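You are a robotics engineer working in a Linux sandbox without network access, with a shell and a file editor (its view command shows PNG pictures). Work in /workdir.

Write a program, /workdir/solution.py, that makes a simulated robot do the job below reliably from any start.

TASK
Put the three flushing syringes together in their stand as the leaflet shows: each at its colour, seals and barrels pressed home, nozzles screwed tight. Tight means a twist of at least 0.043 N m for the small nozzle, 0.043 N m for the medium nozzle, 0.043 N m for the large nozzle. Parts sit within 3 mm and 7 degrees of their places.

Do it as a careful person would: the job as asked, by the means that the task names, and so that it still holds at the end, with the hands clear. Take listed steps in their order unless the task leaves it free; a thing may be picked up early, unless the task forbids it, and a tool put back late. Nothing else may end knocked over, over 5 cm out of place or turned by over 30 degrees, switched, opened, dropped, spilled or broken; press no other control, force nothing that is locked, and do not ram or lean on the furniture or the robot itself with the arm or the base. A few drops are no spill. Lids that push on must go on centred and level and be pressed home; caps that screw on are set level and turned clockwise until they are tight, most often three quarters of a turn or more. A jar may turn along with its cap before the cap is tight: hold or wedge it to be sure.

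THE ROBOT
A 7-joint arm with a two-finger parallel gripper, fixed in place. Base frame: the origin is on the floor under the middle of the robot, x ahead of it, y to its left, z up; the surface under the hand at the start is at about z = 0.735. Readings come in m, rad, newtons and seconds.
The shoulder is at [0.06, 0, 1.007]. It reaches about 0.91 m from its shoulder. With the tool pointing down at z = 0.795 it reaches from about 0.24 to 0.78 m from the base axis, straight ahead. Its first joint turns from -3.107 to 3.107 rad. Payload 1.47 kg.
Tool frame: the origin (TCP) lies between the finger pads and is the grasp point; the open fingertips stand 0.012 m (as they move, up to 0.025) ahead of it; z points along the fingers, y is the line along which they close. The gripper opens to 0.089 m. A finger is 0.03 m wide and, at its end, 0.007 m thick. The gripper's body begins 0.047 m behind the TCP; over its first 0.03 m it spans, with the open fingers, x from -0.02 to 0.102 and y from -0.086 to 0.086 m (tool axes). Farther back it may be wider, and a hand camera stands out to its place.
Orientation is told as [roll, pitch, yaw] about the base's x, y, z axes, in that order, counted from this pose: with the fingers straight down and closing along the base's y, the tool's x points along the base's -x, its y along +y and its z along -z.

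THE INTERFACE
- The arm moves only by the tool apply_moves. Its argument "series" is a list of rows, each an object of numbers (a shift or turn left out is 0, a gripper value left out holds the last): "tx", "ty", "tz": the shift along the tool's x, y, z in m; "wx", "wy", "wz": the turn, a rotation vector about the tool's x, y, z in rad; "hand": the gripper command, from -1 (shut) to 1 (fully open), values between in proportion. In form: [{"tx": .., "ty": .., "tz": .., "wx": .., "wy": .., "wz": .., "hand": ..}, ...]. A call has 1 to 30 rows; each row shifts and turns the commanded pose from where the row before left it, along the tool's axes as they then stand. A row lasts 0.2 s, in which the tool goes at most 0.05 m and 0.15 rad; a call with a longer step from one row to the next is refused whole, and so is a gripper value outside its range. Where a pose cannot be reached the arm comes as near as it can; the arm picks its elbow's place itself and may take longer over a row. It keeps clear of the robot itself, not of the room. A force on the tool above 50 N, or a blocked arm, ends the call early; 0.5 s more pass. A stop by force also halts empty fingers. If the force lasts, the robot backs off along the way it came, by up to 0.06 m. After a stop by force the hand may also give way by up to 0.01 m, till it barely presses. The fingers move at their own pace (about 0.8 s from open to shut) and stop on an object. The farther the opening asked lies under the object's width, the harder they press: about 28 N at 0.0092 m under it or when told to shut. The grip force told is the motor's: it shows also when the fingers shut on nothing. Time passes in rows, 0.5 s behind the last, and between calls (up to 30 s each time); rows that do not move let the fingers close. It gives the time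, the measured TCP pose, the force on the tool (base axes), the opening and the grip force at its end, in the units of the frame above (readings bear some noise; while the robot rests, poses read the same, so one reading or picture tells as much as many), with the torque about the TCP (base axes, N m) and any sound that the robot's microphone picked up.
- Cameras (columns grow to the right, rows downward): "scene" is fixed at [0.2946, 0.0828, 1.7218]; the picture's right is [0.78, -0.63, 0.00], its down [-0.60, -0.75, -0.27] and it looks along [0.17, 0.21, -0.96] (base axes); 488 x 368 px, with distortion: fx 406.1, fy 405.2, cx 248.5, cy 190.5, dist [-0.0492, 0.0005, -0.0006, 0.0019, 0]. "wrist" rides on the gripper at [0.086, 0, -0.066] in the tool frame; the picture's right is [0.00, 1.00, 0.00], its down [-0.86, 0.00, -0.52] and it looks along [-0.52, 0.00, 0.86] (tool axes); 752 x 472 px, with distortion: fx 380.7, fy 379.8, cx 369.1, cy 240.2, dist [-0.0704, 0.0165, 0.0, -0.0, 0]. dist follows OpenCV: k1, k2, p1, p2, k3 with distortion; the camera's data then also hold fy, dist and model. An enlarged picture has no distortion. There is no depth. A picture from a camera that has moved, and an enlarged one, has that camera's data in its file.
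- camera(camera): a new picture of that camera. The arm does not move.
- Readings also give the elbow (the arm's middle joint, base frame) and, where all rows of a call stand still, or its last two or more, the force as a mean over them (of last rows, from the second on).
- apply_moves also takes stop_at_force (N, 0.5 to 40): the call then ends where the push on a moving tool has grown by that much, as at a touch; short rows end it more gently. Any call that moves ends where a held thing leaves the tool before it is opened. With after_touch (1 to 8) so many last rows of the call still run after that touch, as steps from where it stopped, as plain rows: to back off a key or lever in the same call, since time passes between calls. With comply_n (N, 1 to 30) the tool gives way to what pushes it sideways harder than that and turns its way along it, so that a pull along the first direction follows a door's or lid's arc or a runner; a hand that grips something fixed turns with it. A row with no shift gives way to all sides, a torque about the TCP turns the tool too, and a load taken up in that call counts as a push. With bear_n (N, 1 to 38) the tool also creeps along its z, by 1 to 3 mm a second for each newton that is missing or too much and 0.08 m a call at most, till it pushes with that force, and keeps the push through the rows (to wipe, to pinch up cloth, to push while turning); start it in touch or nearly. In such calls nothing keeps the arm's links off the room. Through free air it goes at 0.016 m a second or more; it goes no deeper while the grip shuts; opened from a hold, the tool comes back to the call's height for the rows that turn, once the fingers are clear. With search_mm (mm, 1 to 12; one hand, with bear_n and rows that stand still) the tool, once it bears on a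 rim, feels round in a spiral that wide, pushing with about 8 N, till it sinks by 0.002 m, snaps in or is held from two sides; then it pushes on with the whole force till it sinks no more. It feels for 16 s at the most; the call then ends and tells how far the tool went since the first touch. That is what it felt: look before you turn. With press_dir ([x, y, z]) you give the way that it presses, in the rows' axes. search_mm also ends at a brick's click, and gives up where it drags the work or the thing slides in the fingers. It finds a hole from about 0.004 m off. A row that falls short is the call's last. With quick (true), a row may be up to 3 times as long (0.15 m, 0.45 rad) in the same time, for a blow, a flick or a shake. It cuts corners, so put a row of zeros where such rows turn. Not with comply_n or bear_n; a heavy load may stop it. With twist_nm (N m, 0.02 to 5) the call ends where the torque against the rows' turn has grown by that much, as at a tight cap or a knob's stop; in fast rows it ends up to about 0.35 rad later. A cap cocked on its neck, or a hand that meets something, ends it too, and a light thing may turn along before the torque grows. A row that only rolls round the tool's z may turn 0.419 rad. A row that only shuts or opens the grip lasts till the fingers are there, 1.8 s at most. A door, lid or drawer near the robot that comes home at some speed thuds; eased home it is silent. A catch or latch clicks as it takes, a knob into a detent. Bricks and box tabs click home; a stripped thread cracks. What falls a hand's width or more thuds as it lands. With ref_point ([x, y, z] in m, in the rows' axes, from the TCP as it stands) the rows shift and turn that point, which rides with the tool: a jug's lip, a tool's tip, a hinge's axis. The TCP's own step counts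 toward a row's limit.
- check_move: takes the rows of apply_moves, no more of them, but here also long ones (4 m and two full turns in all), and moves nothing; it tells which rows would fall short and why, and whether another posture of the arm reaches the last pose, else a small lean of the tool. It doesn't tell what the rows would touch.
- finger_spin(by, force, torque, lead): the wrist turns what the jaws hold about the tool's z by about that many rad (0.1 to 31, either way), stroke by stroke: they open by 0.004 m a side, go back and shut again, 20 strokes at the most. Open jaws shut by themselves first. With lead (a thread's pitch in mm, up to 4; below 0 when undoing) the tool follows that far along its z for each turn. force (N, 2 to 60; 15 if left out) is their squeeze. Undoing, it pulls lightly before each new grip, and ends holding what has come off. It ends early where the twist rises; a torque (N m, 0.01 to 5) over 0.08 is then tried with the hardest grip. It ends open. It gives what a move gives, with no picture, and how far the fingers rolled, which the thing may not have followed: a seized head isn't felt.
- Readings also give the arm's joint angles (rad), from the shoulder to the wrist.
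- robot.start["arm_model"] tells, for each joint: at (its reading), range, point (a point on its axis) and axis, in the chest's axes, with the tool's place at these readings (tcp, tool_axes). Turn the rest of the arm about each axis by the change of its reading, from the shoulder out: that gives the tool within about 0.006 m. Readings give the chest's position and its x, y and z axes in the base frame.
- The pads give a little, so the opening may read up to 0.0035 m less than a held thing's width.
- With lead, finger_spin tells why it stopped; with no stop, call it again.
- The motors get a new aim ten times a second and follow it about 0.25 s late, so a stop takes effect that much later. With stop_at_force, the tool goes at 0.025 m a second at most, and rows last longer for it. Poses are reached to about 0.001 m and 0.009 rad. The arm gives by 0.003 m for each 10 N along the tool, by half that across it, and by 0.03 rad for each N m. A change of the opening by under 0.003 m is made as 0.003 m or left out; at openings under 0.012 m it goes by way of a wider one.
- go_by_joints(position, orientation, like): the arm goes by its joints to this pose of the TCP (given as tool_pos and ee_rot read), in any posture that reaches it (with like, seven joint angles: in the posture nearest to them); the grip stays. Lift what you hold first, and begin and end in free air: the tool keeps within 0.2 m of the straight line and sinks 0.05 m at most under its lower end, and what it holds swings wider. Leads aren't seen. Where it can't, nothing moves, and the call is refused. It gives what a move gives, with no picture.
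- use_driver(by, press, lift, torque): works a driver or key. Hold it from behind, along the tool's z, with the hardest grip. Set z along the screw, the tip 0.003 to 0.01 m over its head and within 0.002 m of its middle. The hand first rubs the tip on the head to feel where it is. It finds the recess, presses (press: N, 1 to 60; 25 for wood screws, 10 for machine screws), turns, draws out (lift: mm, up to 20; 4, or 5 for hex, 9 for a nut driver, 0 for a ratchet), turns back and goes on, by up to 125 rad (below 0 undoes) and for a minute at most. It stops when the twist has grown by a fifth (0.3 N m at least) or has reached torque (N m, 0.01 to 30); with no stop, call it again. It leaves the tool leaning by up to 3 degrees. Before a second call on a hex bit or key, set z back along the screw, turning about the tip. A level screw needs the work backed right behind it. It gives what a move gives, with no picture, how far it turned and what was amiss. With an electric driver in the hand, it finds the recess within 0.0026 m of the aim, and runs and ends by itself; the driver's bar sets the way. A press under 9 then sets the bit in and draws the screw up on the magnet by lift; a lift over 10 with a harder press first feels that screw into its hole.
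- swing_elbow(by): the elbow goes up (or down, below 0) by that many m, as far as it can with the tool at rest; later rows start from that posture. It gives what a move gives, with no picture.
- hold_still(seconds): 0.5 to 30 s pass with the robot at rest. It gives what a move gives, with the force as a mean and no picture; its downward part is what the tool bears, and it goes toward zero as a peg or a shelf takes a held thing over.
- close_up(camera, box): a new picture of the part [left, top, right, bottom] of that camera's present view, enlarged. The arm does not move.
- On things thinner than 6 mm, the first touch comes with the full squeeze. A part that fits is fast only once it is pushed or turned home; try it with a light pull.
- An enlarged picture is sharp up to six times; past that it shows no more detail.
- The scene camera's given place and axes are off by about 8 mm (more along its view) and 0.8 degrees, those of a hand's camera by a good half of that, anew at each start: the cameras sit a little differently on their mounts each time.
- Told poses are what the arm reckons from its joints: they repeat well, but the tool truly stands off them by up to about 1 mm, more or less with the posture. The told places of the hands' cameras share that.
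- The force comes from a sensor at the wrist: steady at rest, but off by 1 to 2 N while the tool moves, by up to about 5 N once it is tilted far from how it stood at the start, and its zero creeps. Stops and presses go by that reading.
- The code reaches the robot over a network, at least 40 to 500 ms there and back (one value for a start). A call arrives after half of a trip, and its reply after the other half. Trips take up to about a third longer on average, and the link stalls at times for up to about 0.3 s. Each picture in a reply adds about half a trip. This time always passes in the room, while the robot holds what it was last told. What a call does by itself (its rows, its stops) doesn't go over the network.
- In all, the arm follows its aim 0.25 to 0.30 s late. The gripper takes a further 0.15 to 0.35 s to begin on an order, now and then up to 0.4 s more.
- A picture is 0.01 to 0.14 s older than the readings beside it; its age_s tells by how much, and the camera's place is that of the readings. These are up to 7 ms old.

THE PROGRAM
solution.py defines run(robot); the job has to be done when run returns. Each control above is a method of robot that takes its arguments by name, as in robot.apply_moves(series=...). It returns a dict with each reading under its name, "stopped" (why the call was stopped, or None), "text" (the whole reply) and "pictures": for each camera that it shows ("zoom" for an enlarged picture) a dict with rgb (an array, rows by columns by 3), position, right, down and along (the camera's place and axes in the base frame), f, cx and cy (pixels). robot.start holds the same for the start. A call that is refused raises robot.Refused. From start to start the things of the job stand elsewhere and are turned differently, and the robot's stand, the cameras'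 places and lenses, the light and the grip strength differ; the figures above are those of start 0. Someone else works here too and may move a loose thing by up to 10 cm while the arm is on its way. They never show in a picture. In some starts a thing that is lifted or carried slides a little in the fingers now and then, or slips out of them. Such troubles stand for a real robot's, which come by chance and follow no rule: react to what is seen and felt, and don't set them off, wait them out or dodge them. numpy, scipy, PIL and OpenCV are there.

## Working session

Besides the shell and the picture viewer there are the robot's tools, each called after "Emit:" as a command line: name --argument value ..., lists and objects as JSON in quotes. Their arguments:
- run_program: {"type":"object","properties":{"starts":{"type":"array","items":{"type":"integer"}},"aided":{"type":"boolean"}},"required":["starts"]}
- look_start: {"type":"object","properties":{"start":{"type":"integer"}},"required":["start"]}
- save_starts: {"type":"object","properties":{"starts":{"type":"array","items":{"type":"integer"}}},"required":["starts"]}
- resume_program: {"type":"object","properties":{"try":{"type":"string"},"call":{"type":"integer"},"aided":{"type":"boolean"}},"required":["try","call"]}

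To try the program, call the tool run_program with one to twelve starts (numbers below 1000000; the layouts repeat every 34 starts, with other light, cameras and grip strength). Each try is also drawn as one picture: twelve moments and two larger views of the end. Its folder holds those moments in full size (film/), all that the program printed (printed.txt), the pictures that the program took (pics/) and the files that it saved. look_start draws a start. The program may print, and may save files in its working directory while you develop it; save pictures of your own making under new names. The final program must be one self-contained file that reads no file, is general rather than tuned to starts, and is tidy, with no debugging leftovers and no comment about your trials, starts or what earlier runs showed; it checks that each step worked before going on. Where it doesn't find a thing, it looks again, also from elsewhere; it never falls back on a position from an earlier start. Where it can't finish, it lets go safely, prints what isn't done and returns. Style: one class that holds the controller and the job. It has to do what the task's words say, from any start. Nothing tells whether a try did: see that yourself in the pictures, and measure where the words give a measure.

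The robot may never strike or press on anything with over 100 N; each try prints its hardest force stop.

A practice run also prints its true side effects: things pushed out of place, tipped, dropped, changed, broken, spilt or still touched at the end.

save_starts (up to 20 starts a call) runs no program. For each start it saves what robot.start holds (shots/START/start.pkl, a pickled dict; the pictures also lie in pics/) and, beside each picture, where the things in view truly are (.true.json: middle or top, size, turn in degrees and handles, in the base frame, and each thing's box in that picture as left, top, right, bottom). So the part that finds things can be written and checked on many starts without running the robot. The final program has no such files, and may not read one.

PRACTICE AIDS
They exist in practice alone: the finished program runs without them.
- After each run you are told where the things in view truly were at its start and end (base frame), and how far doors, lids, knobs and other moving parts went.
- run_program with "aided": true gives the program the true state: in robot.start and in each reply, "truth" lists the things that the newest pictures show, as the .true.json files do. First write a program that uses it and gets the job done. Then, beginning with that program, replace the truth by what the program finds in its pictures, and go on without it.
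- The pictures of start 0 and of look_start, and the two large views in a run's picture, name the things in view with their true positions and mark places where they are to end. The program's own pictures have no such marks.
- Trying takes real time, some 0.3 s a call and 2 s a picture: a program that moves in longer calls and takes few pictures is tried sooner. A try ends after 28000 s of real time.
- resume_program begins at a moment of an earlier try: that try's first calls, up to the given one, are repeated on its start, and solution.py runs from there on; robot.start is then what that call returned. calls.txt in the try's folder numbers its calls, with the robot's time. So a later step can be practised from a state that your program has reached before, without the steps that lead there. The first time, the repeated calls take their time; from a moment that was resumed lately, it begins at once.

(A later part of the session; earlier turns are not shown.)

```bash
                                    (-0.6, 0.915, -0.03)):
                yaw = self.azimuth(stand) + offset
                self.travel(at_height(stand, z) - 0.02 * heading(yaw) + side * heading(yaw + np.pi / 2), yaw)
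                view = self.look()
                found = self.find_stand(view, free_camera=True)
                biases.append(view.tool - self.reading['tool_pos'])
                if found is not None:
                    views.append(view)
                    stands.append(found)
            if len(views) >= 4:
                mount, stand, shares = self.fit_mount(views, stands)
                if min(shares) > 0.7:
                    self.aim = self.aim + np.mean(biases, axis=0) - self.bias
                    self.mount, self.stand, self.bias = mount, stand, np.mean(biases, axis=0)
                    return
            stand = stands[-1] if stands else None
        raise Setback('the views of the stand do not agree')

    # ------------------------------------------------------------------ finding parts

    def loose_parts(self):
        return [part for part in PARTS.values()
                if part is not self.held and not any(part is other for other in self.placed[part.size])]

    def likeness(self, view, part, pose):
        """How well a part in a pose explains a patch of its colour: 1 at best."""
        shape, _, pixels, normals = self.silhouette(view, part.profile, pose)
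        colour, hidden, scale = self.colour_mask(view, part.colour), self.hidden(view), self.scale(view, pose.base)
        shown = ~self.sample(hidden, pixels)
        inside = shape & (1 - hidden)
        if part.kind == 'barrel':
            inside &= 1 - self.silhouette(view, part.body[2:], pose)[0]
        if shown.mean() < 0.6 or not inside.any():
            return 0.0
        spill = self.sample(colour, (pixels + (1.5 + 1.5 * MM * scale) * normals)[shown]).mean()
        return float((colour & inside).sum() / inside.sum() - spill)

    def match(self, view, part, pixels):
        """The score and pose of a standing part laid over a patch of its colour."""
        heights, radii = part.profile.T
        middle = np.average((heights[1:] + heights[:-1]) / 2, weights=np.diff(heights) * radii[1:] ** 1.5)
        centre = pixels.mean(axis=0)
        pose = Pose(at_height(self.on_level(view, centre, TRAY + middle)[0], TRAY), UP)
        if apart(pose.base, SHOULDER) > 0.88:
            return 0.0, pose
        for _ in range(2):
            shape = self.silhouette(view, part.profile, pose)[0] & (1 - self.hidden(view))
            if part.kind == 'barrel':
                shape &= 1 - self.silhouette(view, part.body[2:], pose)[0]
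            moments = cv2.moments(shape)
            if not 0.4 * moments['m00'] < len(pixels) < 2.2 * moments['m00']:
                return 0.0, pose
            seen, drawn = self.on_level(view, [centre, np.array([moments['m10'], moments['m01']]) / moments['m00']],
                                        TRAY + middle)
            pose = Pose(pose.base + seen - drawn, UP)
        pose, share = self.fit_shape([view], part.profile, part.colour, pose, 3 * np.array(SIDEWAYS),
                                     (5 * MM, 2.5 * MM, 1.2 * MM))
        return 0.6 * self.likeness(view, part, pose) + 0.4 * share, pose

    def spot(self, view):
        """Notes the loose parts that a view shows, and gives their poses by name."""
        seen = {}
        for colour in (*HUES, 'black'):
            parts = [part for part in self.loose_parts() if part.colour == colour]
            for pixels in self.blobs(view, colour, 25) if parts else ():
                score, pose, part = max((self.match(view, part, pixels) + (part,) for part in parts),
                                        key=lambda entry: entry[0])
                if score > max(0.6, seen.get(part.name, (0,))[0]):
                    seen[part.name] = score, pose
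        for name, (score, pose) in seen.items():
            others = [entry for entry in self.sightings[name] if apart(entry[1].base, pose.base) > 0.015]
            self.sightings[name] = sorted(others + [(score, pose)], key=lambda entry: -entry[0])
        return {name: pose for name, (_, pose) in seen.items()}

    def survey(self):
        """Looks over the bench beside the stand until all parts have been seen."""
        azimuth = self.azimuth(self.stand)
        for offset in (-0.5, 0.0, 0.5):
            place = at_height(SHOULDER + 0.48 * heading(azimuth + offset + 0.1), 1.0)
            self.travel(place, self.azimuth(place) + USUAL_YAW, opening=FULL_OPENING)
            self.spot(self.look())

    def locate(self, part):
        """Finds a part and measures it from close by; gives its pose and the hold and yaw for taking it."""
        near, lookouts = self.aim, None
        for _ in range(30):
            if not self.sightings[part.name]:
                lookouts = lookouts or self.lookouts(near)
                view = next(lookouts, None)
                if view is None:
                    break
                self.spot(view)
                continue
            pose = self.sightings[part.name][0][1]
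            near = pose.base
            hold, yaw = self.plan_grasp(part, pose)
            place, lean = self.tool_pose(hold, pose, yaw)
            aside = at_height(place, self.safe_height() + 0.02) - 0.03 * heading(yaw) - 0.05 * heading(yaw + np.pi / 2)
            self.travel(aside, yaw, lean, part.width + 0.02)
            self.sightings[part.name].pop(0)
            first = self.look()
            seen = self.spot(first).get(part.name)
            if seen is not None and apart(seen.base, pose.base) > 0.012:
                continue
            views = [self.look_at(first, part, seen)] if seen else []
            self.travel(at_height(place, pose.base[2] + part.height + 0.05), yaw, lean)
            second = self.look()
            seen = self.spot(second).get(part.name)
            if seen is None or apart(seen.base, pose.base) > 0.012:
                self.sightings[part.name] = [entry for entry in self.sightings[part.name]
                                             if apart(entry[1].base, pose.base) > 0.012]
                continue
            views.append(self.look_at(second, part, seen))
            fits = [self.fit_shape(views, part.profile, part.colour, Pose(at_height(seen.base, z), UP), SIDEWAYS,
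                                   (3 * MM, 1.5 * MM, 0.7 * MM)) for z in (TRAY, BENCH)]
            pose, _ = max(fits, key=lambda fit: fit[1])
            return (pose, *self.plan_grasp(part, pose))
        raise Setback(f'the {part.name} is nowhere to be seen')

    # ------------------------------------------------------------------ taking and placing

    def held_pose(self, view):
        return Pose(view.tool + view.tool_axes @ self.hold.base, view.tool_axes @ self.hold.axis)

    @staticmethod
    def in_hand(view, pose):
        """A pose in the tool's axes, centred between the pads."""
        return Pose((pose.base - view.tool) @ view.tool_axes * [1, 0, 1], unit(pose.axis @ view.tool_axes * [1, 0, 1]))

    def take(self, part):
        pose, hold, yaw = self.locate(part)
        place, lean = self.tool_pose(hold, pose, yaw)
        if abs(yaw - self.yaw) > 0.3:
            self.travel(at_height(place, pose.base[2] + part.height + 0.05), yaw, lean)
        self.go(at_height(place, pose.base[2] + part.height + 0.034), yaw, lean)
        if not self.move(place, yaw, lean, step=5 * MM, stop_at_force=4):
            raise Setback(f'the hand met something on its way to the {part.name}')
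        view = self.look()
        miss = place - view.tool
        if np.linalg.norm(miss) > 0.7 * MM:
            self.move(self.aim + miss)
        self.set_opening(0)
        if abs(self.gap - part.width + MM) > 3 * MM:
            self.set_opening(part.width + 0.02)
            raise Setback(f'the fingers did not close on the {part.name}')
        self.held, self.hold = part, self.in_hand(self.look(), pose)
        self.sightings[part.name] = []
        self.move(self.aim + UP * 0.015)

    def check_hold(self, view):
        """Measures how the part lies in the hand now."""
        part, pose, axes = self.held, self.held_pose(view), view.tool_axes
        close = self.look_at(view, part, pose)
        freedom = shifts(axes[:, 0] * 2 * MM, axes[:, 2] * 3 * MM) + turns(axes[:, 1] * 0.03)
        return self.fit_shape([close], part.profile, part.colour, pose, freedom, (3 * MM, 1.5 * MM, 0.7 * MM),
                              pivot=part.grip - 0.017)

    def find_target(self, view, part):
        """Where the axis of the socket or of the syringe in it stands; the stand's pose is measured anew."""
        stand, share = self.fit_stand(view, self.stand)
        if share < 0.5:
            self.stand = self.search_stand(self.stand)
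            return None
        self.stand = stand
        target = self.socket(part.size)
        if part.kind != 'plunger':
            below = PARTS['barrel' if part.kind == 'nozzle' else 'plunger', part.size]
            pose, share = self.fit_shape([view], below.profile[2 if below.kind == 'plunger' else 0:], below.colour,
                                         self.home_pose(below), SIDEWAYS, (2 * MM, MM, 0.7 * MM), cover=self.cover(view))
            if share > 0.4 and apart(pose.base, target) < 1.5 * MM:
                target = at_height(pose.base, SOCKET_FLOOR)
        return target

    def seat(self, part):
        """Carries the held part to its syringe and lowers it until it rests there."""
        for _ in range(5):
            floor = self.socket(part.size)
            _, yaw = self.choose_yaw(part, self.hold, Pose(floor + UP * part.seat, UP),
                                     part.mouth - part.seat + 0.02, self.obstacles(part))
            if yaw is None:
                raise Setback(f'the socket for the {part.name} is out of reach')
            place, lean = self.tool_pose(self.hold, Pose(floor + UP * (part.mouth + 0.02), UP), yaw)
            self.travel(place, yaw, lean)
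            view = self.look()
            self.check_hold(view)
            target = self.find_target(view, part)
            if target is None:
                continue
            place, lean = self.tool_pose(self.hold, Pose(target + UP * (part.mouth + 3 * MM), UP), yaw)
            self.go(place, yaw, lean)
            self.steer(target, self.hold.base)
            touched = self.feel_down(min(0.014, part.mouth - part.seat + 9 * MM))
            if not touched:
                touched = self.feel_down(self.aim[2] - place[2] + part.mouth - part.seat + 9 * MM, step=4 * MM)
            depth = self.held_pose(self.look()).base[2] - SOCKET_FLOOR - part.seat
            if touched and abs(depth) < 2 * MM:
                return
            self.move(place + UP * 0.01, yaw, lean)
        raise Setback(f'the {part.name} does not go into its place')

    def let_go(self):
        part, self.held = self.held, None
        self.move(self.aim + UP * 0.5 * MM)
        self.set_opening(part.width + 0.016)
        self.placed[part.size].append(part)

    def press_home(self, part):
        """Presses on the top of a seated part with the shut fingertips until it snaps in."""
        top = self.socket(part.size) + UP * (part.seat + part.height)
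        tip = UP * self.fingertip(0)
        yaw = self.yaw
        self.go(top + tip + UP * 0.012, yaw, LEVEL)
        self.set_opening(0)
        self.go(top + tip + UP * 0.004, yaw, LEVEL)
        self.steer(top, tip)
        zero, clicks = self.load, self.clicks
        if not self.feel_down(0.012):
            raise Setback(f'the {part.name} is not where it was put')
        rest = self.aim
        self.push(46, zero, until_click=True)
        self.move(rest + UP * 0.003, step=0.01)
        if self.clicks == clicks:
            raise Setback(f'the {part.name} does not snap in')

    def screw_on(self, part):
        """Turns a seated nozzle down stroke by stroke, pushing so that the socket's floor keeps the syringe still."""
        centre = self.socket(part.size) + UP * (part.home + 0.031)
        first = self.azimuth(centre) + USUAL_YAW
        turned, seated = 0.0, False
        for stroke in range(7):
            self.go(centre, self.yaw, LEVEL)
            self.move(self.aim, first, swivel=0.4)
            self.steer(centre, np.zeros(3))
            self.set_opening(0)
            zero, rest = self.load, self.aim
            self.push(4 if stroke == 0 else 14, zero)
            if seated:
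                tight = not self.move(self.aim, first - 1.0, swivel=0.04, twist_nm=TIGHT)
            else:
                angle = 4.8
                tight = False
                seated = not self.move(self.aim - UP * THREAD_PITCH * angle / (2 * np.pi), first - angle, swivel=0.14,
                                       twist_nm=0.05)
            turned += first - self.yaw
            self.move(at_height(rest, self.tool[2]))
            self.set_opening(part.width + 0.014)
            if tight:
                return
        raise Setback(f'the {part.name} does not get tight')

    def mount_part(self, part):
        clicks = self.clicks
        self.take(part)
        self.seat(part)
        self.let_go()
        if part.kind == 'nozzle':
            self.screw_on(part)
        elif part.kind != 'plunger' and self.clicks == clicks:
            self.press_home(part)
        self.rise()

    def run(self):
        self.calibrate()
        self.survey()
        for kind in KINDS:
            for size in SIZES:
                self.mount_part(PARTS[kind, size])
        self.go(at_height(SHOULDER + 0.35 * heading(self.azimuth(self.aim)), 1.08), opening=FULL_OPENING)


def run(robot):
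    SyringeJob(robot).run()
E
cat > dev/trace.py <<'E'


# ---------------------------------------------------------------------- development tracing (not part of the program)
import pickle, traceback, time
np.set_printoptions(precision=2, suppress=True, linewidth=220)
LOG = open('trace.txt', 'w', buffering=1)
def log(*a): print(*a, file=LOG)
class Spy:
    def __init__(s, robot): s.r = robot; s.start = robot.start; s.Refused = robot.Refused; s.n = 0; s.truth = {}; s.fresh = set(); s.pics = []; s.clock = 0; s.tag = ''; s.note(robot.start)
    def note(s, r):
        s.clock = r.get('clock', s.clock)
        if r.get('pictures'):
            s.fresh = set()
            for t in r.get('truth', []): s.truth[t['name']] = t; s.fresh.add(t['name'])
    def __getattr__(s, name):
        f = getattr(s.r, name)
        def call(**k):
            r = f(**k); s.n += 1; s.note(r)
            if name == 'apply_moves':
                o = {a: b for a, b in k.items() if a != 'series'}
                if o or r['stopped'] or r.get('heard') or abs(r['ft_force'][2]) > 3:
                    log('      #%d t%.0f' % (s.n, s.clock), o or '', len(k['series']), np.array(r['tool_pos']) * 1000, r['ee_rot'], 'F', r['ft_force'], 'Tz', r['ft_torque'][2], 'gap', r['finger_gap'], r.get('heard') or '', (r['stopped'] or '')[:75])
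            for cam, p in (r.get('pictures') or {}).items():
                j = s.job
                s.pics.append(dict(n=s.n, tag=s.tag, cam=cam, pic={a: b for a, b in p.items() if a != 'rgb'}, sum=int(p['rgb'].sum()), gap=j.gap, mount=j.mount.copy(), stand=None if j.stand is None else np.array(j.stand), held=j.held and j.held.name, hold=j.hold and tuple(j.hold), placed={z: [q.name for q in l] for z, l in j.placed.items()}, truth=r.get('truth'), clock=s.clock))
            return r
        return call
def tr(s, name):
    t = s.robot.truth.get(name)
    return t and (np.array(t['centre']) * 1000, t['tilt'], t['yaw'], '' if name in s.robot.fresh else 'STALE')
def mid(part, pose): return (pose.base + pose.axis * part.height / 2) * 1000
class Dev(SyringeJob):
    def stage(s, tag): s.robot.tag = tag; log('== #%d t%.0f' % (s.robot.n, s.robot.clock), tag)
    def save(s):
        st = {k: v for k, v in s.__dict__.items() if k not in ('robot', 'reading', 'placed', 'held', 'hold', 'sightings')}
        st['placed'] = {z: [(q.kind, q.size) for q in l] for z, l in s.placed.items()}; st['held'] = s.held and (s.held.kind, s.held.size); st['hold'] = s.hold and tuple(s.hold)
        st['sightings'] = {n: [(e[0], tuple(e[1])) for e in l] for n, l in s.sightings.items()}
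        s.robot.states = getattr(s.robot, '__dict__').get('states', {}); s.robot.states[s.robot.n] = st
    def calibrate(s):
        s.stage('calibrate'); super().calibrate(); log('mount', s.mount * 1000, 'stand', s.stand[:2] * 1000, np.degrees(s.stand[2]), tr(s, 'syringe stand'), 'bias', s.bias * 1000)
    def fit_mount(s, v, st):
        r = super().fit_mount(v, st); log('shares', np.array(r[2])); return r
    def survey(s):
        s.stage('survey'); super().survey()
        for p in PARTS.values(): log('  ', p.name, [(round(a, 2), mid(p, b)) for a, b in s.sightings[p.name]], tr(s, p.name))
    def locate(s, part):
        s.save(); s.stage('locate ' + part.name); r = super().locate(part)
        log('  located', mid(part, r[0]), r[0].base[2], tr(s, part.name), 'hold', r[1].base * 1000, r[1].axis, 'rel yaw %.2f' % (r[2] - s.azimuth(r[0].base))); s.robot.tag = 'take ' + part.name; return r
    def take(s, part):
        super().take(part); log('  hold', s.hold.base * 1000, s.hold.axis, 'gap', s.gap)
        s.robot.tag = 'lifted ' + part.name; s.check_hold(s.look())
    def check_hold(s, view):
        part, before = s.held, s.held_pose(view); r = super().check_hold(view); h = s.in_hand(view, r[0]); t = tr(s, part.name)
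        log('  in hand', h.base * 1000, 'tilt %.1f' % np.degrees(np.arcsin(h.axis[0])), 'q %.2f' % r[1], 'gap', s.gap, 'truth-belief', t and ((t[0] - mid(part, before)) @ view.tool_axes, t[1], t[3])); return r
    def find_target(s, view, part):
        r = super().find_target(view, part); log('  target', None if r is None else (r * 1000, (r - s.socket(part.size)) * 1000), tr(s, part.size + ' plunger')); return r
    def seat(s, part):
        s.save(); s.stage('seat ' + part.name); super().seat(part); log('  seated', tr(s, part.name))
    def press_home(s, part):
        s.save(); s.stage('press ' + part.name); super().press_home(part)
    def screw_on(s, part):
        s.save(); s.stage('screw ' + part.name); super().screw_on(part); s.look(); log('  screwed', [tr(s, part.size + ' ' + k) for k in KINDS])
    def mount_part(s, part):
        for i in range(2):
            try: return super().mount_part(part)
            except Setback as e:
                log('SETBACK', e); print('SETBACK', part.name, e); s.look(); log('   ', tr(s, part.name))
                if s.held or any(part is q for q in s.placed[part.size]): raise
                s.rise()
def run(robot):
    spy = Spy(robot); s = Dev(spy); spy.job = s; t0 = time.process_time()
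    try: s.run()
    except Exception:
        log(traceback.format_exc()); print(traceback.format_exc()[-300:])
    log('END t', spy.clock, 'cpu', time.process_time() - t0)
    pickle.dump(dict(pics=spy.pics, states=spy.__dict__.get('states')), open('log.pkl', 'wb'))
E
cat dev/core.py dev/trace.py > solution.py; python3 -c "import solution"; rm -f trace.txt; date
```

```text
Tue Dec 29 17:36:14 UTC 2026
```

Emit:
run_program --starts '[0]' --aided true

```text
start 0: the program ran to its end; ended at 422 s after 375 calls; force stops 0; side effects: syr barrel is still touched; picture: runs/017_start0/film.png
truly, at the start (base frame, m): syringe stand middle [0.441, 0.338, 0.745], turned -158.0 degrees; small plunger middle [0.303, 0.555, 0.789], turned -41.0 degrees; medium plunger middle [0.254, 0.498, 0.795], turned -41.0 degrees; large plunger middle [0.352, 0.612, 0.801], turned -41.0 degrees; small seal middle [0.412, 0.559, 0.745], turned -41.0 degrees; small barrel middle [0.6, 0.075, 0.788], turned -49.0 degrees; small nozzle middle [0.606, 0.183, 0.758], turned -49.0 degrees; medium seal middle [0.363, 0.503, 0.745], turned -41.0 degrees; medium barrel middle [0.714, 0.173, 0.793], turned -49.0 degrees; medium nozzle middle [0.549, 0.135, 0.758], turned -49.0 degrees; large seal middle [0.315, 0.446, 0.745], turned -41.0 degrees; large barrel middle [0.657, 0.124, 0.8], turned -49.0 degrees; large nozzle middle [0.663, 0.232, 0.758], turned -49.0 degrees; plunger tray middle [0.333, 0.529, 0.739], turned -41.0 degrees
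truly, at the end (base frame, m): syringe stand middle [0.441, 0.338, 0.745], turned -158.0 degrees; small plunger middle [0.523, 0.361, 0.793], turned -67.0 degrees; medium plunger middle [0.444, 0.331, 0.799], turned -68.0 degrees; small seal middle [0.523, 0.361, 0.844], turned -58.0 degrees; small barrel middle [0.522, 0.361, 0.911], turned -20.0 degrees; small nozzle middle [0.606, 0.183, 0.758], turned -49.0 degrees; medium seal middle [0.444, 0.331, 0.855], turned -61.0 degrees; medium barrel middle [0.714, 0.173, 0.793], turned -49.0 degrees; medium nozzle middle [0.549, 0.135, 0.758], turned -49.0 degrees; large barrel middle [0.657, 0.124, 0.8], turned -49.0 degrees; large nozzle middle [0.663, 0.232, 0.758], turned -49.0 degrees; leaflet middle [0.743, 0.449, 0.868], turned -42.0 degrees; barrel tray middle [0.632, 0.153, 0.739], turned -49.0 degrees; plunger tray middle [0.333, 0.529, 0.739], turned -41.0 degrees
SETBACK small barrel the small barrel does not go into its place
+ part.name); super().seat(part); log('  seated', tr(s, part.name))
                                            ~~~~~~~~~~~~^^^^^^
  File "solution.py", line 899, in seat
    raise Setback(f'the {part.name} does not go into its place')
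<run_path>.Setback: the small barrel does not go into its place
```

```bash
cd /workdir; cut -c1-230 runs/017_start0/trace.txt | head -150
```

```text
== #0 t0 calibrate
shares [0.99 1.   1.   1.   1.  ]
mount [ 3.9   0.78  8.95  1.76 -0.39  1.91] stand [441.1  338.71] -158.1154921191613 (array([441., 338., 745.]), 0, -158.0, '') bias [0.39 1.34 0.06]
== #10 t19 survey
   small plunger [(0.66, array([303.07, 555.7 , 788.95]))] (array([303., 555., 789.]), 0, -41.0, '')
   small seal [(0.84, array([412.24, 560.36, 745.25]))] (array([412., 559., 745.]), 0, -41.0, '')
   small barrel [(0.73, array([602.  ,  75.34, 787.45]))] (array([600.,  75., 788.]), 0, -49.0, '')
   small nozzle [(0.65, array([606.74, 184.55, 757.8 ]))] (array([606., 183., 758.]), 0, -49.0, '')
   medium plunger [(0.94, array([254.4 , 499.38, 794.45]))] (array([254., 498., 795.]), 0, -41.0, '')
   medium seal [(0.92, array([363.59, 503.59, 745.25]))] (array([363., 503., 745.]), 0, -41.0, '')
   medium barrel [(0.84, array([715.47, 174.04, 792.95]))] (array([714., 173., 793.]), 0, -49.0, '')
   medium nozzle [(0.8, array([550.27, 135.45, 757.8 ]))] (array([549., 135., 758.]), 0, -49.0, '')
   large plunger [(0.73, array([352.71, 612.88, 801.1 ]))] (array([352., 612., 801.]), 0, -41.0, '')
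   large seal [(0.98, array([315.36, 446.97, 745.25]))] (array([315., 446., 745.]), 0, -41.0, '')
   large barrel [(0.92, array([658.69, 124.91, 799.6 ]))] (array([657., 124., 800.]), 0, -49.0, '')
   large nozzle [(0.92, array([664.11, 233.51, 757.8 ]))] (array([663., 232., 758.]), 0, -49.0, '')
== #16 t29 locate small plunger
  located [303.26 556.2  788.95] 0.7388 (array([303., 555., 789.]), 0, -41.0, '') hold [ 0.   0.  92.3] [-0.  0. -1.] rel yaw -0.50
      #25 t43 {'stop_at_force': 4} 9 [304.3 555.1 829.9] [0.0, -0.002, 0.66] F [0.2, -0.2, 0.1] Tz 0.0 gap 0.0353  
  hold [ 0.08 -0.   92.63] [-0. -0. -1.] gap 0.0147
  in hand [-0.82 -0.   94.06] tilt -0.6 q 0.71 gap 0.0147 truth-belief (array([ 1.19, -0.6 , -0.27]), 0, '')
== #32 t48 seat small plunger
  in hand [-0.52  0.   93.51] tilt -1.1 q 0.76 gap 0.0147 truth-belief (array([ 0.58, -1.71, -0.68]), 0, '')
  target (array([523.15, 363.08, 743.  ]), array([0., 0., 0.])) (array([523., 361., 825.]), 0, -69.0, '')
      #47 t64 {'stop_at_force': 3.5} 8 [523.1 360.9 836.3] [0.0, -0.002, 0.164] F [0.1, 0.0, -0.1] Tz 0.0 gap 0.0147  
      #48 t65 {'stop_at_force': 3.5} 2 [523.5 361.2 835.2] [0.0, -0.002, 0.164] F [0.0, -0.2, 0.9] Tz 0.0 gap 0.0147  stopped in row 2: the force on the tool changed by as much as was asked; th
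  seated (array([523., 361., 793.]), 0, -69.0, '')
== #52 t69 locate medium plunger
  located [254.14 499.25 794.45] 0.7388 (array([254., 498., 795.]), 0, -41.0, '') hold [  0.    0.  103.3] [-0.  0. -1.] rel yaw -0.50
      #61 t80 {'stop_at_force': 4} 9 [253.4 498.  841.2] [-0.005, -0.002, 0.7] F [-0.1, -0.2, 0.3] Tz 0.01 gap 0.0397  
  hold [  0.12   0.   103.61] [-0. -0. -1.] gap 0.0191
  in hand [ -0.79   0.   106.24] tilt -2.1 q 0.42 gap 0.0191 truth-belief (array([ 0.4 , -0.65, -0.55]), 0, '')
== #68 t85 seat medium plunger
  in hand [ -0.44  -0.   105.05] tilt -1.4 q 0.40 gap 0.0191 truth-belief (array([ 0.65, -0.71, -0.66]), 1, '')
  target (array([444.18, 331.14, 743.  ]), array([0., 0., 0.])) (array([443., 330., 831.]), 1, -69.0, '')
      #83 t101 {'stop_at_force': 3.5} 8 [443.1 329.6 847.5] [-0.002, -0.005, 0.21] F [0.1, 0.2, 0.1] Tz 0.01 gap 0.0191  
      #84 t102 {'stop_at_force': 3.5} 2 [443.9 329.9 846.4] [-0.002, -0.005, 0.21] F [0.1, 0.1, 0.6] Tz 0.0 gap 0.0191  stopped in row 2: the force on the tool changed by as much as was asked; th
  seated (array([444., 330., 799.]), 1, -69.0, '')
== #88 t106 locate large plunger
  located [352.06 612.97 801.1 ] 0.7388 (array([352., 612., 801.]), 0, -41.0, '') hold [  0.    0.  116.6] [-0.  0. -1.] rel yaw -0.50
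      #96 t117 {'stop_at_force': 4} 9 [350.9 611.3 855.5] [0.002, 0.002, 0.623] F [-0.1, -0.3, 0.4] Tz 0.0 gap 0.0447  
  hold [  0.02   0.   116.92] [ 0.  0. -1.] gap 0.0239
  in hand [ -0.11  -0.   117.72] tilt -0.6 q 0.91 gap 0.0239 truth-belief (array([ 0.78, -1.15, -0.1 ]), 0, '')
== #103 t121 seat large plunger
  in hand [  0.22  -0.   117.5 ] tilt -1.0 q 0.94 gap 0.0239 truth-belief (array([ 0.86, -0.85, -1.06]), 0, '')
  target (array([365.12, 299.69, 743.  ]), array([0., 0., 0.])) (array([364., 298., 838.]), 0, -60.0, '')
      #118 t138 {'stop_at_force': 3.5} 8 [365.1 298.6 860. ] [0.002, 0.003, 0.28] F [-0.1, -0.4, -0.3] Tz 0.0 gap 0.0239  
      #119 t139 {'stop_at_force': 3.5} 2 [365.3 298.7 859.6] [0.002, 0.001, 0.28] F [0.1, -0.3, 0.3] Tz 0.0 gap 0.0239  stopped in row 2: the force on the tool changed by as much as was asked; th
  seated (array([365., 299., 806.]), 0, -60.0, '')
== #123 t143 locate small seal
  located [412.79 560.95 745.25] 0.7388 (array([412., 559., 745.]), 0, -41.0, '') hold [ 0.   0.  27.5] [-0.  0. -1.] rel yaw -0.50
      #132 t153 {'stop_at_force': 4} 4 [413.4 559.2 765.3] [0.003, 0.003, 0.501] F [0.3, -0.2, 0.5] Tz 0.01 gap 0.038  
  hold [ 0.15 -0.   28.26] [ 0.  0. -1.] gap 0.0172
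  in hand [-0.89 -0.   28.97] tilt 1.6 q 0.82 gap 0.0172 truth-belief (array([ 1.51, -1.44, -0.67]), 0, '')
== #139 t158 seat small seal
  in hand [-0.75  0.   28.65] tilt 1.4 q 0.78 gap 0.0172 truth-belief (array([ 0.36, -1.01, -0.48]), 0, '')
  target (array([522.78, 362.31, 743.  ]), array([-0.51, -0.62,  0.  ])) (array([523., 361., 793.]), 0, -69.0, '')
      #153 t174 {'stop_at_force': 3.5} 7 [523.2 361.2 866.2] [0.0, 0.006, 0.164] F [0.4, -0.5, 1.2] Tz 0.0 gap 0.0189  stopped in row 7: the force on the tool changed by as much as was asked; th
  seated (array([523., 361., 845.]), 0, -60.0, '')
== #156 t176 press small seal
      #168 t187 {'stop_at_force': 3.5} 7 [523.1 361.7 875.7] [0.0, 0.006, 0.164] F [0.2, -0.4, 1.2] Tz 0.01 gap 0.0  stopped in row 5: the force on the tool changed by as much as was asked; th
      #169 t188  1 [523.9 362.3 875.7] [0.002, 0.0, 0.164] F [-0.6, -0.5, 5.8] Tz 0.01 gap 0.0  
      #170 t189  1 [524.4 362.2 875.4] [0.005, -0.003, 0.164] F [-0.7, -0.5, 10.7] Tz 0.01 gap 0.0  
      #171 t190  1 [524.7 363.1 875.3] [0.007, -0.012, 0.162] F [-0.8, -0.7, 15.6] Tz 0.01 gap 0.0  
      #172 t191  1 [523.7 362.2 874.4] [0.007, -0.012, 0.164] F [-1.2, -1.1, 20.0] Tz 0.01 gap 0.0 snap 
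== #174 t194 locate medium seal
  located [397.22 554.07 745.25] 0.7388 (array([397., 552., 745.]), 0, -43.0, '') hold [ 0.   0.  27.5] [-0.  0. -1.] rel yaw -0.50
      #192 t217 {'stop_at_force': 4} 4 [398.4 553.2 766.2] [-0.003, -0.007, 0.524] F [0.1, -0.2, 0.5] Tz 0.0 gap 0.0433  
  hold [ 0.42  0.   27.63] [-0.01 -0.   -1.  ] gap 0.0212
  in hand [-0.82 -0.   28.92] tilt 0.9 q 0.79 gap 0.0212 truth-belief (array([ 1.47, -1.21,  0.16]), 0, '')
== #199 t223 seat medium seal
  in hand [-1.08  0.   28.83] tilt 1.5 q 0.80 gap 0.0212 truth-belief (array([ 0.88, -0.98, -0.36]), 1, '')
  target (array([443.82, 331.42, 743.  ]), array([-0.34,  0.06,  0.  ])) (array([443., 330., 799.]), 0, -69.0, '')
      #214 t240 {'stop_at_force': 3.5} 7 [444.  330.6 877. ] [0.002, -0.014, 0.206] F [0.2, 0.1, 1.2] Tz 0.0 gap 0.0231  stopped in row 6: the force on the tool changed by as much as was asked; th
  seated (array([444., 331., 856.]), 0, -61.0, '')
== #217 t242 press medium seal
      #229 t254 {'stop_at_force': 3.5} 7 [443.7 329.8 886.8] [-0.004, -0.003, 0.208] F [0.1, 0.0, 1.0] Tz 0.0 gap 0.0  stopped in row 6: the force on the tool changed by as much as was asked; th
      #230 t255  1 [444.6 330.5 886.8] [-0.002, -0.005, 0.208] F [-0.2, -0.7, 6.4] Tz -0.01 gap 0.0  
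      #231 t256  1 [445.  331.  886.8] [0.0, -0.011, 0.206] F [-0.4, -1.3, 12.3] Tz 0.0 gap 0.0  
      #232 t257  1 [444.7 331.  886.6] [0.003, -0.014, 0.206] F [-0.7, -1.3, 17.5] Tz -0.01 gap 0.0  
      #233 t258  1 [445.5 331.  886.3] [0.005, -0.019, 0.206] F [-0.7, -1.5, 23.0] Tz 0.0 gap 0.0  
      #234 t259  1 [445.  331.1 886. ] [0.009, -0.026, 0.208] F [-0.8, -1.4, 26.9] Tz 0.0 gap 0.0  
      #235 t260  1 [444.3 330.3 885.5] [0.009, -0.019, 0.206] F [-2.8, -4.4, 33.4] Tz 0.01 gap 0.0 snap 
== #237 t263 locate large seal
  located [314.9  447.27 745.25] 0.7388 (array([315., 446., 745.]), 0, -41.0, '') hold [ 0.   0.  27.5] [-0.  0. -1.] rel yaw -0.50
      #246 t273 {'stop_at_force': 4} 4 [314.7 445.5 766.8] [0.005, 0.002, 0.553] F [0.2, 0.1, 0.3] Tz 0.0 gap 0.0481  
  hold [-0.33  0.   28.19] [ 0.  0. -1.] gap 0.026
  in hand [-2.33 -0.   29.93] tilt 2.8 q 0.69 gap 0.026 truth-belief (array([ 0.83, -1.52,  0.01]), 0, '')
== #252 t277 seat large seal
  in hand [-2.26 -0.   29.95] tilt 2.6 q 0.67 gap 0.026 truth-belief (array([ 1.  , -1.47, -0.6 ]), 0, '')
  target (array([364.95, 299.94, 743.  ]), array([-0.08,  0.31,  0.  ])) (array([364., 299., 805.]), 0, -61.0, '')
      #260 t288 {'stop_at_force': 3.5} 7 [365.  298.4 891.2] [0.003, 0.007, 0.277] F [-0.2, -0.1, 0.9] Tz 0.0 gap 0.0283  stopped in row 6: the force on the tool changed by as much as was asked; th
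  seated (array([365., 299., 870.]), 0, -56.0, '')
== #263 t290 press large seal
      #268 t296 {'stop_at_force': 3.5} 7 [364.7 298.3 900.3] [0.0, -0.002, 0.278] F [-0.1, -0.4, 0.7] Tz 0.0 gap 0.0  stopped in row 5: the force on the tool changed by as much as was asked; th
      #269 t297  1 [365.4 298.9 900.3] [0.002, -0.004, 0.278] F [-0.8, -0.6, 7.2] Tz 0.0 gap 0.0  
      #270 t298  1 [366.  299.4 900. ] [0.004, -0.009, 0.278] F [-0.9, -1.1, 13.7] Tz 0.0 gap 0.0  
      #271 t299  1 [365.9 298.9 899.4] [0.004, -0.007, 0.278] F [-1.9, -2.0, 18.9] Tz 0.01 gap 0.0 snap 
== #273 t302 locate small barrel
  located [600.8   76.53 787.45] 0.7388 (array([600.,  75., 788.]), 0, -49.0, '') hold [ 0.   0.  83.3] [-0.  0. -1.] rel yaw -0.50
      #282 t314 {'stop_at_force': 4} 10 [599.5  74.7 822.7] [0.0, 0.004, -0.361] F [0.1, 0.0, 0.4] Tz 0.0 gap 0.0437  
  hold [-0.43  0.   83.3 ] [ 0. -0. -1.] gap 0.0231
  in hand [-0.03 -0.   82.88] tilt -0.8 q 0.77 gap 0.0231 truth-belief (array([-0.39, -1.69, -0.03]), 0, '')
== #289 t319 seat small barrel
  in hand [-0.16 -0.   82.81] tilt -0.0 q 0.68 gap 0.0231 truth-belief (array([ 0.45, -1.7 , -0.05]), 0, '')
  target (array([523.17, 362.73, 743.  ]), array([ 0.05, -0.22,  0.  ])) (array([523., 361., 793.]), 0, -69.0, '')
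      #304 t335 {'stop_at_force': 3.5} 8 [522.6 360.6 922.9] [0.0, 0.0, 0.161] F [0.1, 0.0, 0.2] Tz 0.0 gap 0.0231  
      #305 t340 {'stop_at_force': 3.5} 20 [523.  361.6 856.6] [0.0, 0.0, 0.161] F [0.2, -0.1, 1.3] Tz -0.01 gap 0.0231  stopped in row 20: the force on the tool changed by as much as was asked; t
  in hand [-0.01 -0.   82.63] tilt -0.4 q 0.73 gap 0.0231 truth-belief (array([ 0.23, -1.26,  0.13]), 0, '')
  target (array([523.23, 362.66, 743.  ]), array([ 0.14, -0.01,  0.  ])) (array([524., 362., 793.]), 0, -69.0, '')
      #317 t353 {'stop_at_force': 3.5} 8 [523.1 361.4 921.8] [-0.002, 0.004, 0.169] F [0.1, 0.0, 0.3] Tz 0.0 gap 0.0231  
      #318 t358 {'stop_at_force': 3.5} 20 [523.2 361.7 856.8] [-0.002, 0.004, 0.169] F [0.6, 0.0, 1.2] Tz -0.01 gap 0.0231  stopped in row 19: the force on the tool changed by as much as was asked; t
  in hand [ 0.06 -0.   82.45] tilt -0.4 q 0.73 gap 0.0231 truth-belief (array([ 0.47, -1.  , -0.8 ]), 0, '')
  target (array([523.23, 362.73, 743.  ]), array([0.15, 0.02, 0.  ])) (array([524., 362., 793.]), 0, -68.0, '')
      #335 t374 {'stop_at_force': 3.5} 8 [522.6 360.3 920.1] [-0.002, 0.004, 0.162] F [0.5, 0.1, 0.4] Tz 0.0 gap 0.0231  
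      #336 t378 {'stop_at_force': 3.5} 20 [523.4 360.7 856.7] [-0.002, 0.004, 0.162] F [0.8, -0.1, 1.2] Tz -0.01 gap 0.0231  stopped in row 19: the force on the tool changed by as much as was asked; t
  in hand [ 0.12 -0.   82.65] tilt -0.4 q 0.73 gap 0.0231 truth-belief (array([ 0.49, -1.27, -0.11]), 0, '')
  target (array([523.41, 362.77, 743.  ]), array([ 0.19, -0.17,  0.  ])) (array([524., 362., 793.]), 0, -68.0, '')
      #353 t395 {'stop_at_force': 3.5} 8 [523.2 360.9 921.1] [0.002, 0.0, 0.162] F [0.5, 0.0, 0.3] Tz 0.0 gap 0.0231  
      #354 t400 {'stop_at_force': 3.5} 20 [523.4 360.8 857.1] [0.002, 0.0, 0.162] F [0.5, -0.2, 1.8] Tz 0.0 gap 0.0231  stopped in row 19: the force on the tool changed by as much as was asked; t
  in hand [-0.07  0.   82.79] tilt -0.2 q 0.73 gap 0.0231 truth-belief (array([ 0.94, -1.45,  0.04]), 0, '')
  target (array([523.32, 362.5 , 743.  ]), array([ 0.12, -0.24,  0.  ])) (array([524., 361., 793.]), 0, -67.0, '')
      #371 t415 {'stop_at_force': 3.5} 8 [523.  361.  920.5] [0.002, 0.002, 0.171] F [0.6, -0.1, 0.6] Tz 0.0 gap 0.0231  
      #372 t420 {'stop_at_force': 3.5} 20 [523.7 361.1 856.6] [0.002, 0.002, 0.171] F [0.6, 0.2, 1.6] Tz -0.01 gap 0.0231  stopped in row 19: the force on the tool changed by as much as was asked; t
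SETBACK the small barrel does not go into its place
    (array([522., 361., 912.]), 0, -20.0, '')
Traceback (most recent call last):
  File "solution.py", line 1044, in run
    try: s.run()
         ~~~~~^^
  File "solution.py", line 967, in run
    self.mount_part(PARTS[kind, size])
    ~~~~~~~~~~~~~~~^^^^^^^^^^^^^^^^^^^
  File "solution.py", line 1037, in mount_part
    try: return super().mount_part(part)
                ~~~~~~~~~~~~~~~~~~^^^^^^
  File "solution.py", line 954, in mount_part
    self.seat(part)
    ~~~~~~~~~^^^^^^
  File "solution.py", line 1030, in seat
    s.save(); s.stage('seat ' + part.name); super().seat(part); log('  seated', tr(s, part.name))
                                            ~~~~~~~~~~~~^^^^^^
  File "solution.py", line 899, in seat
    raise Setback(f'the {part.name} does not go into its place')
<run_path>.Setback: the small barrel does not go into its place

END t 421.5 cpu 19.364888764
```

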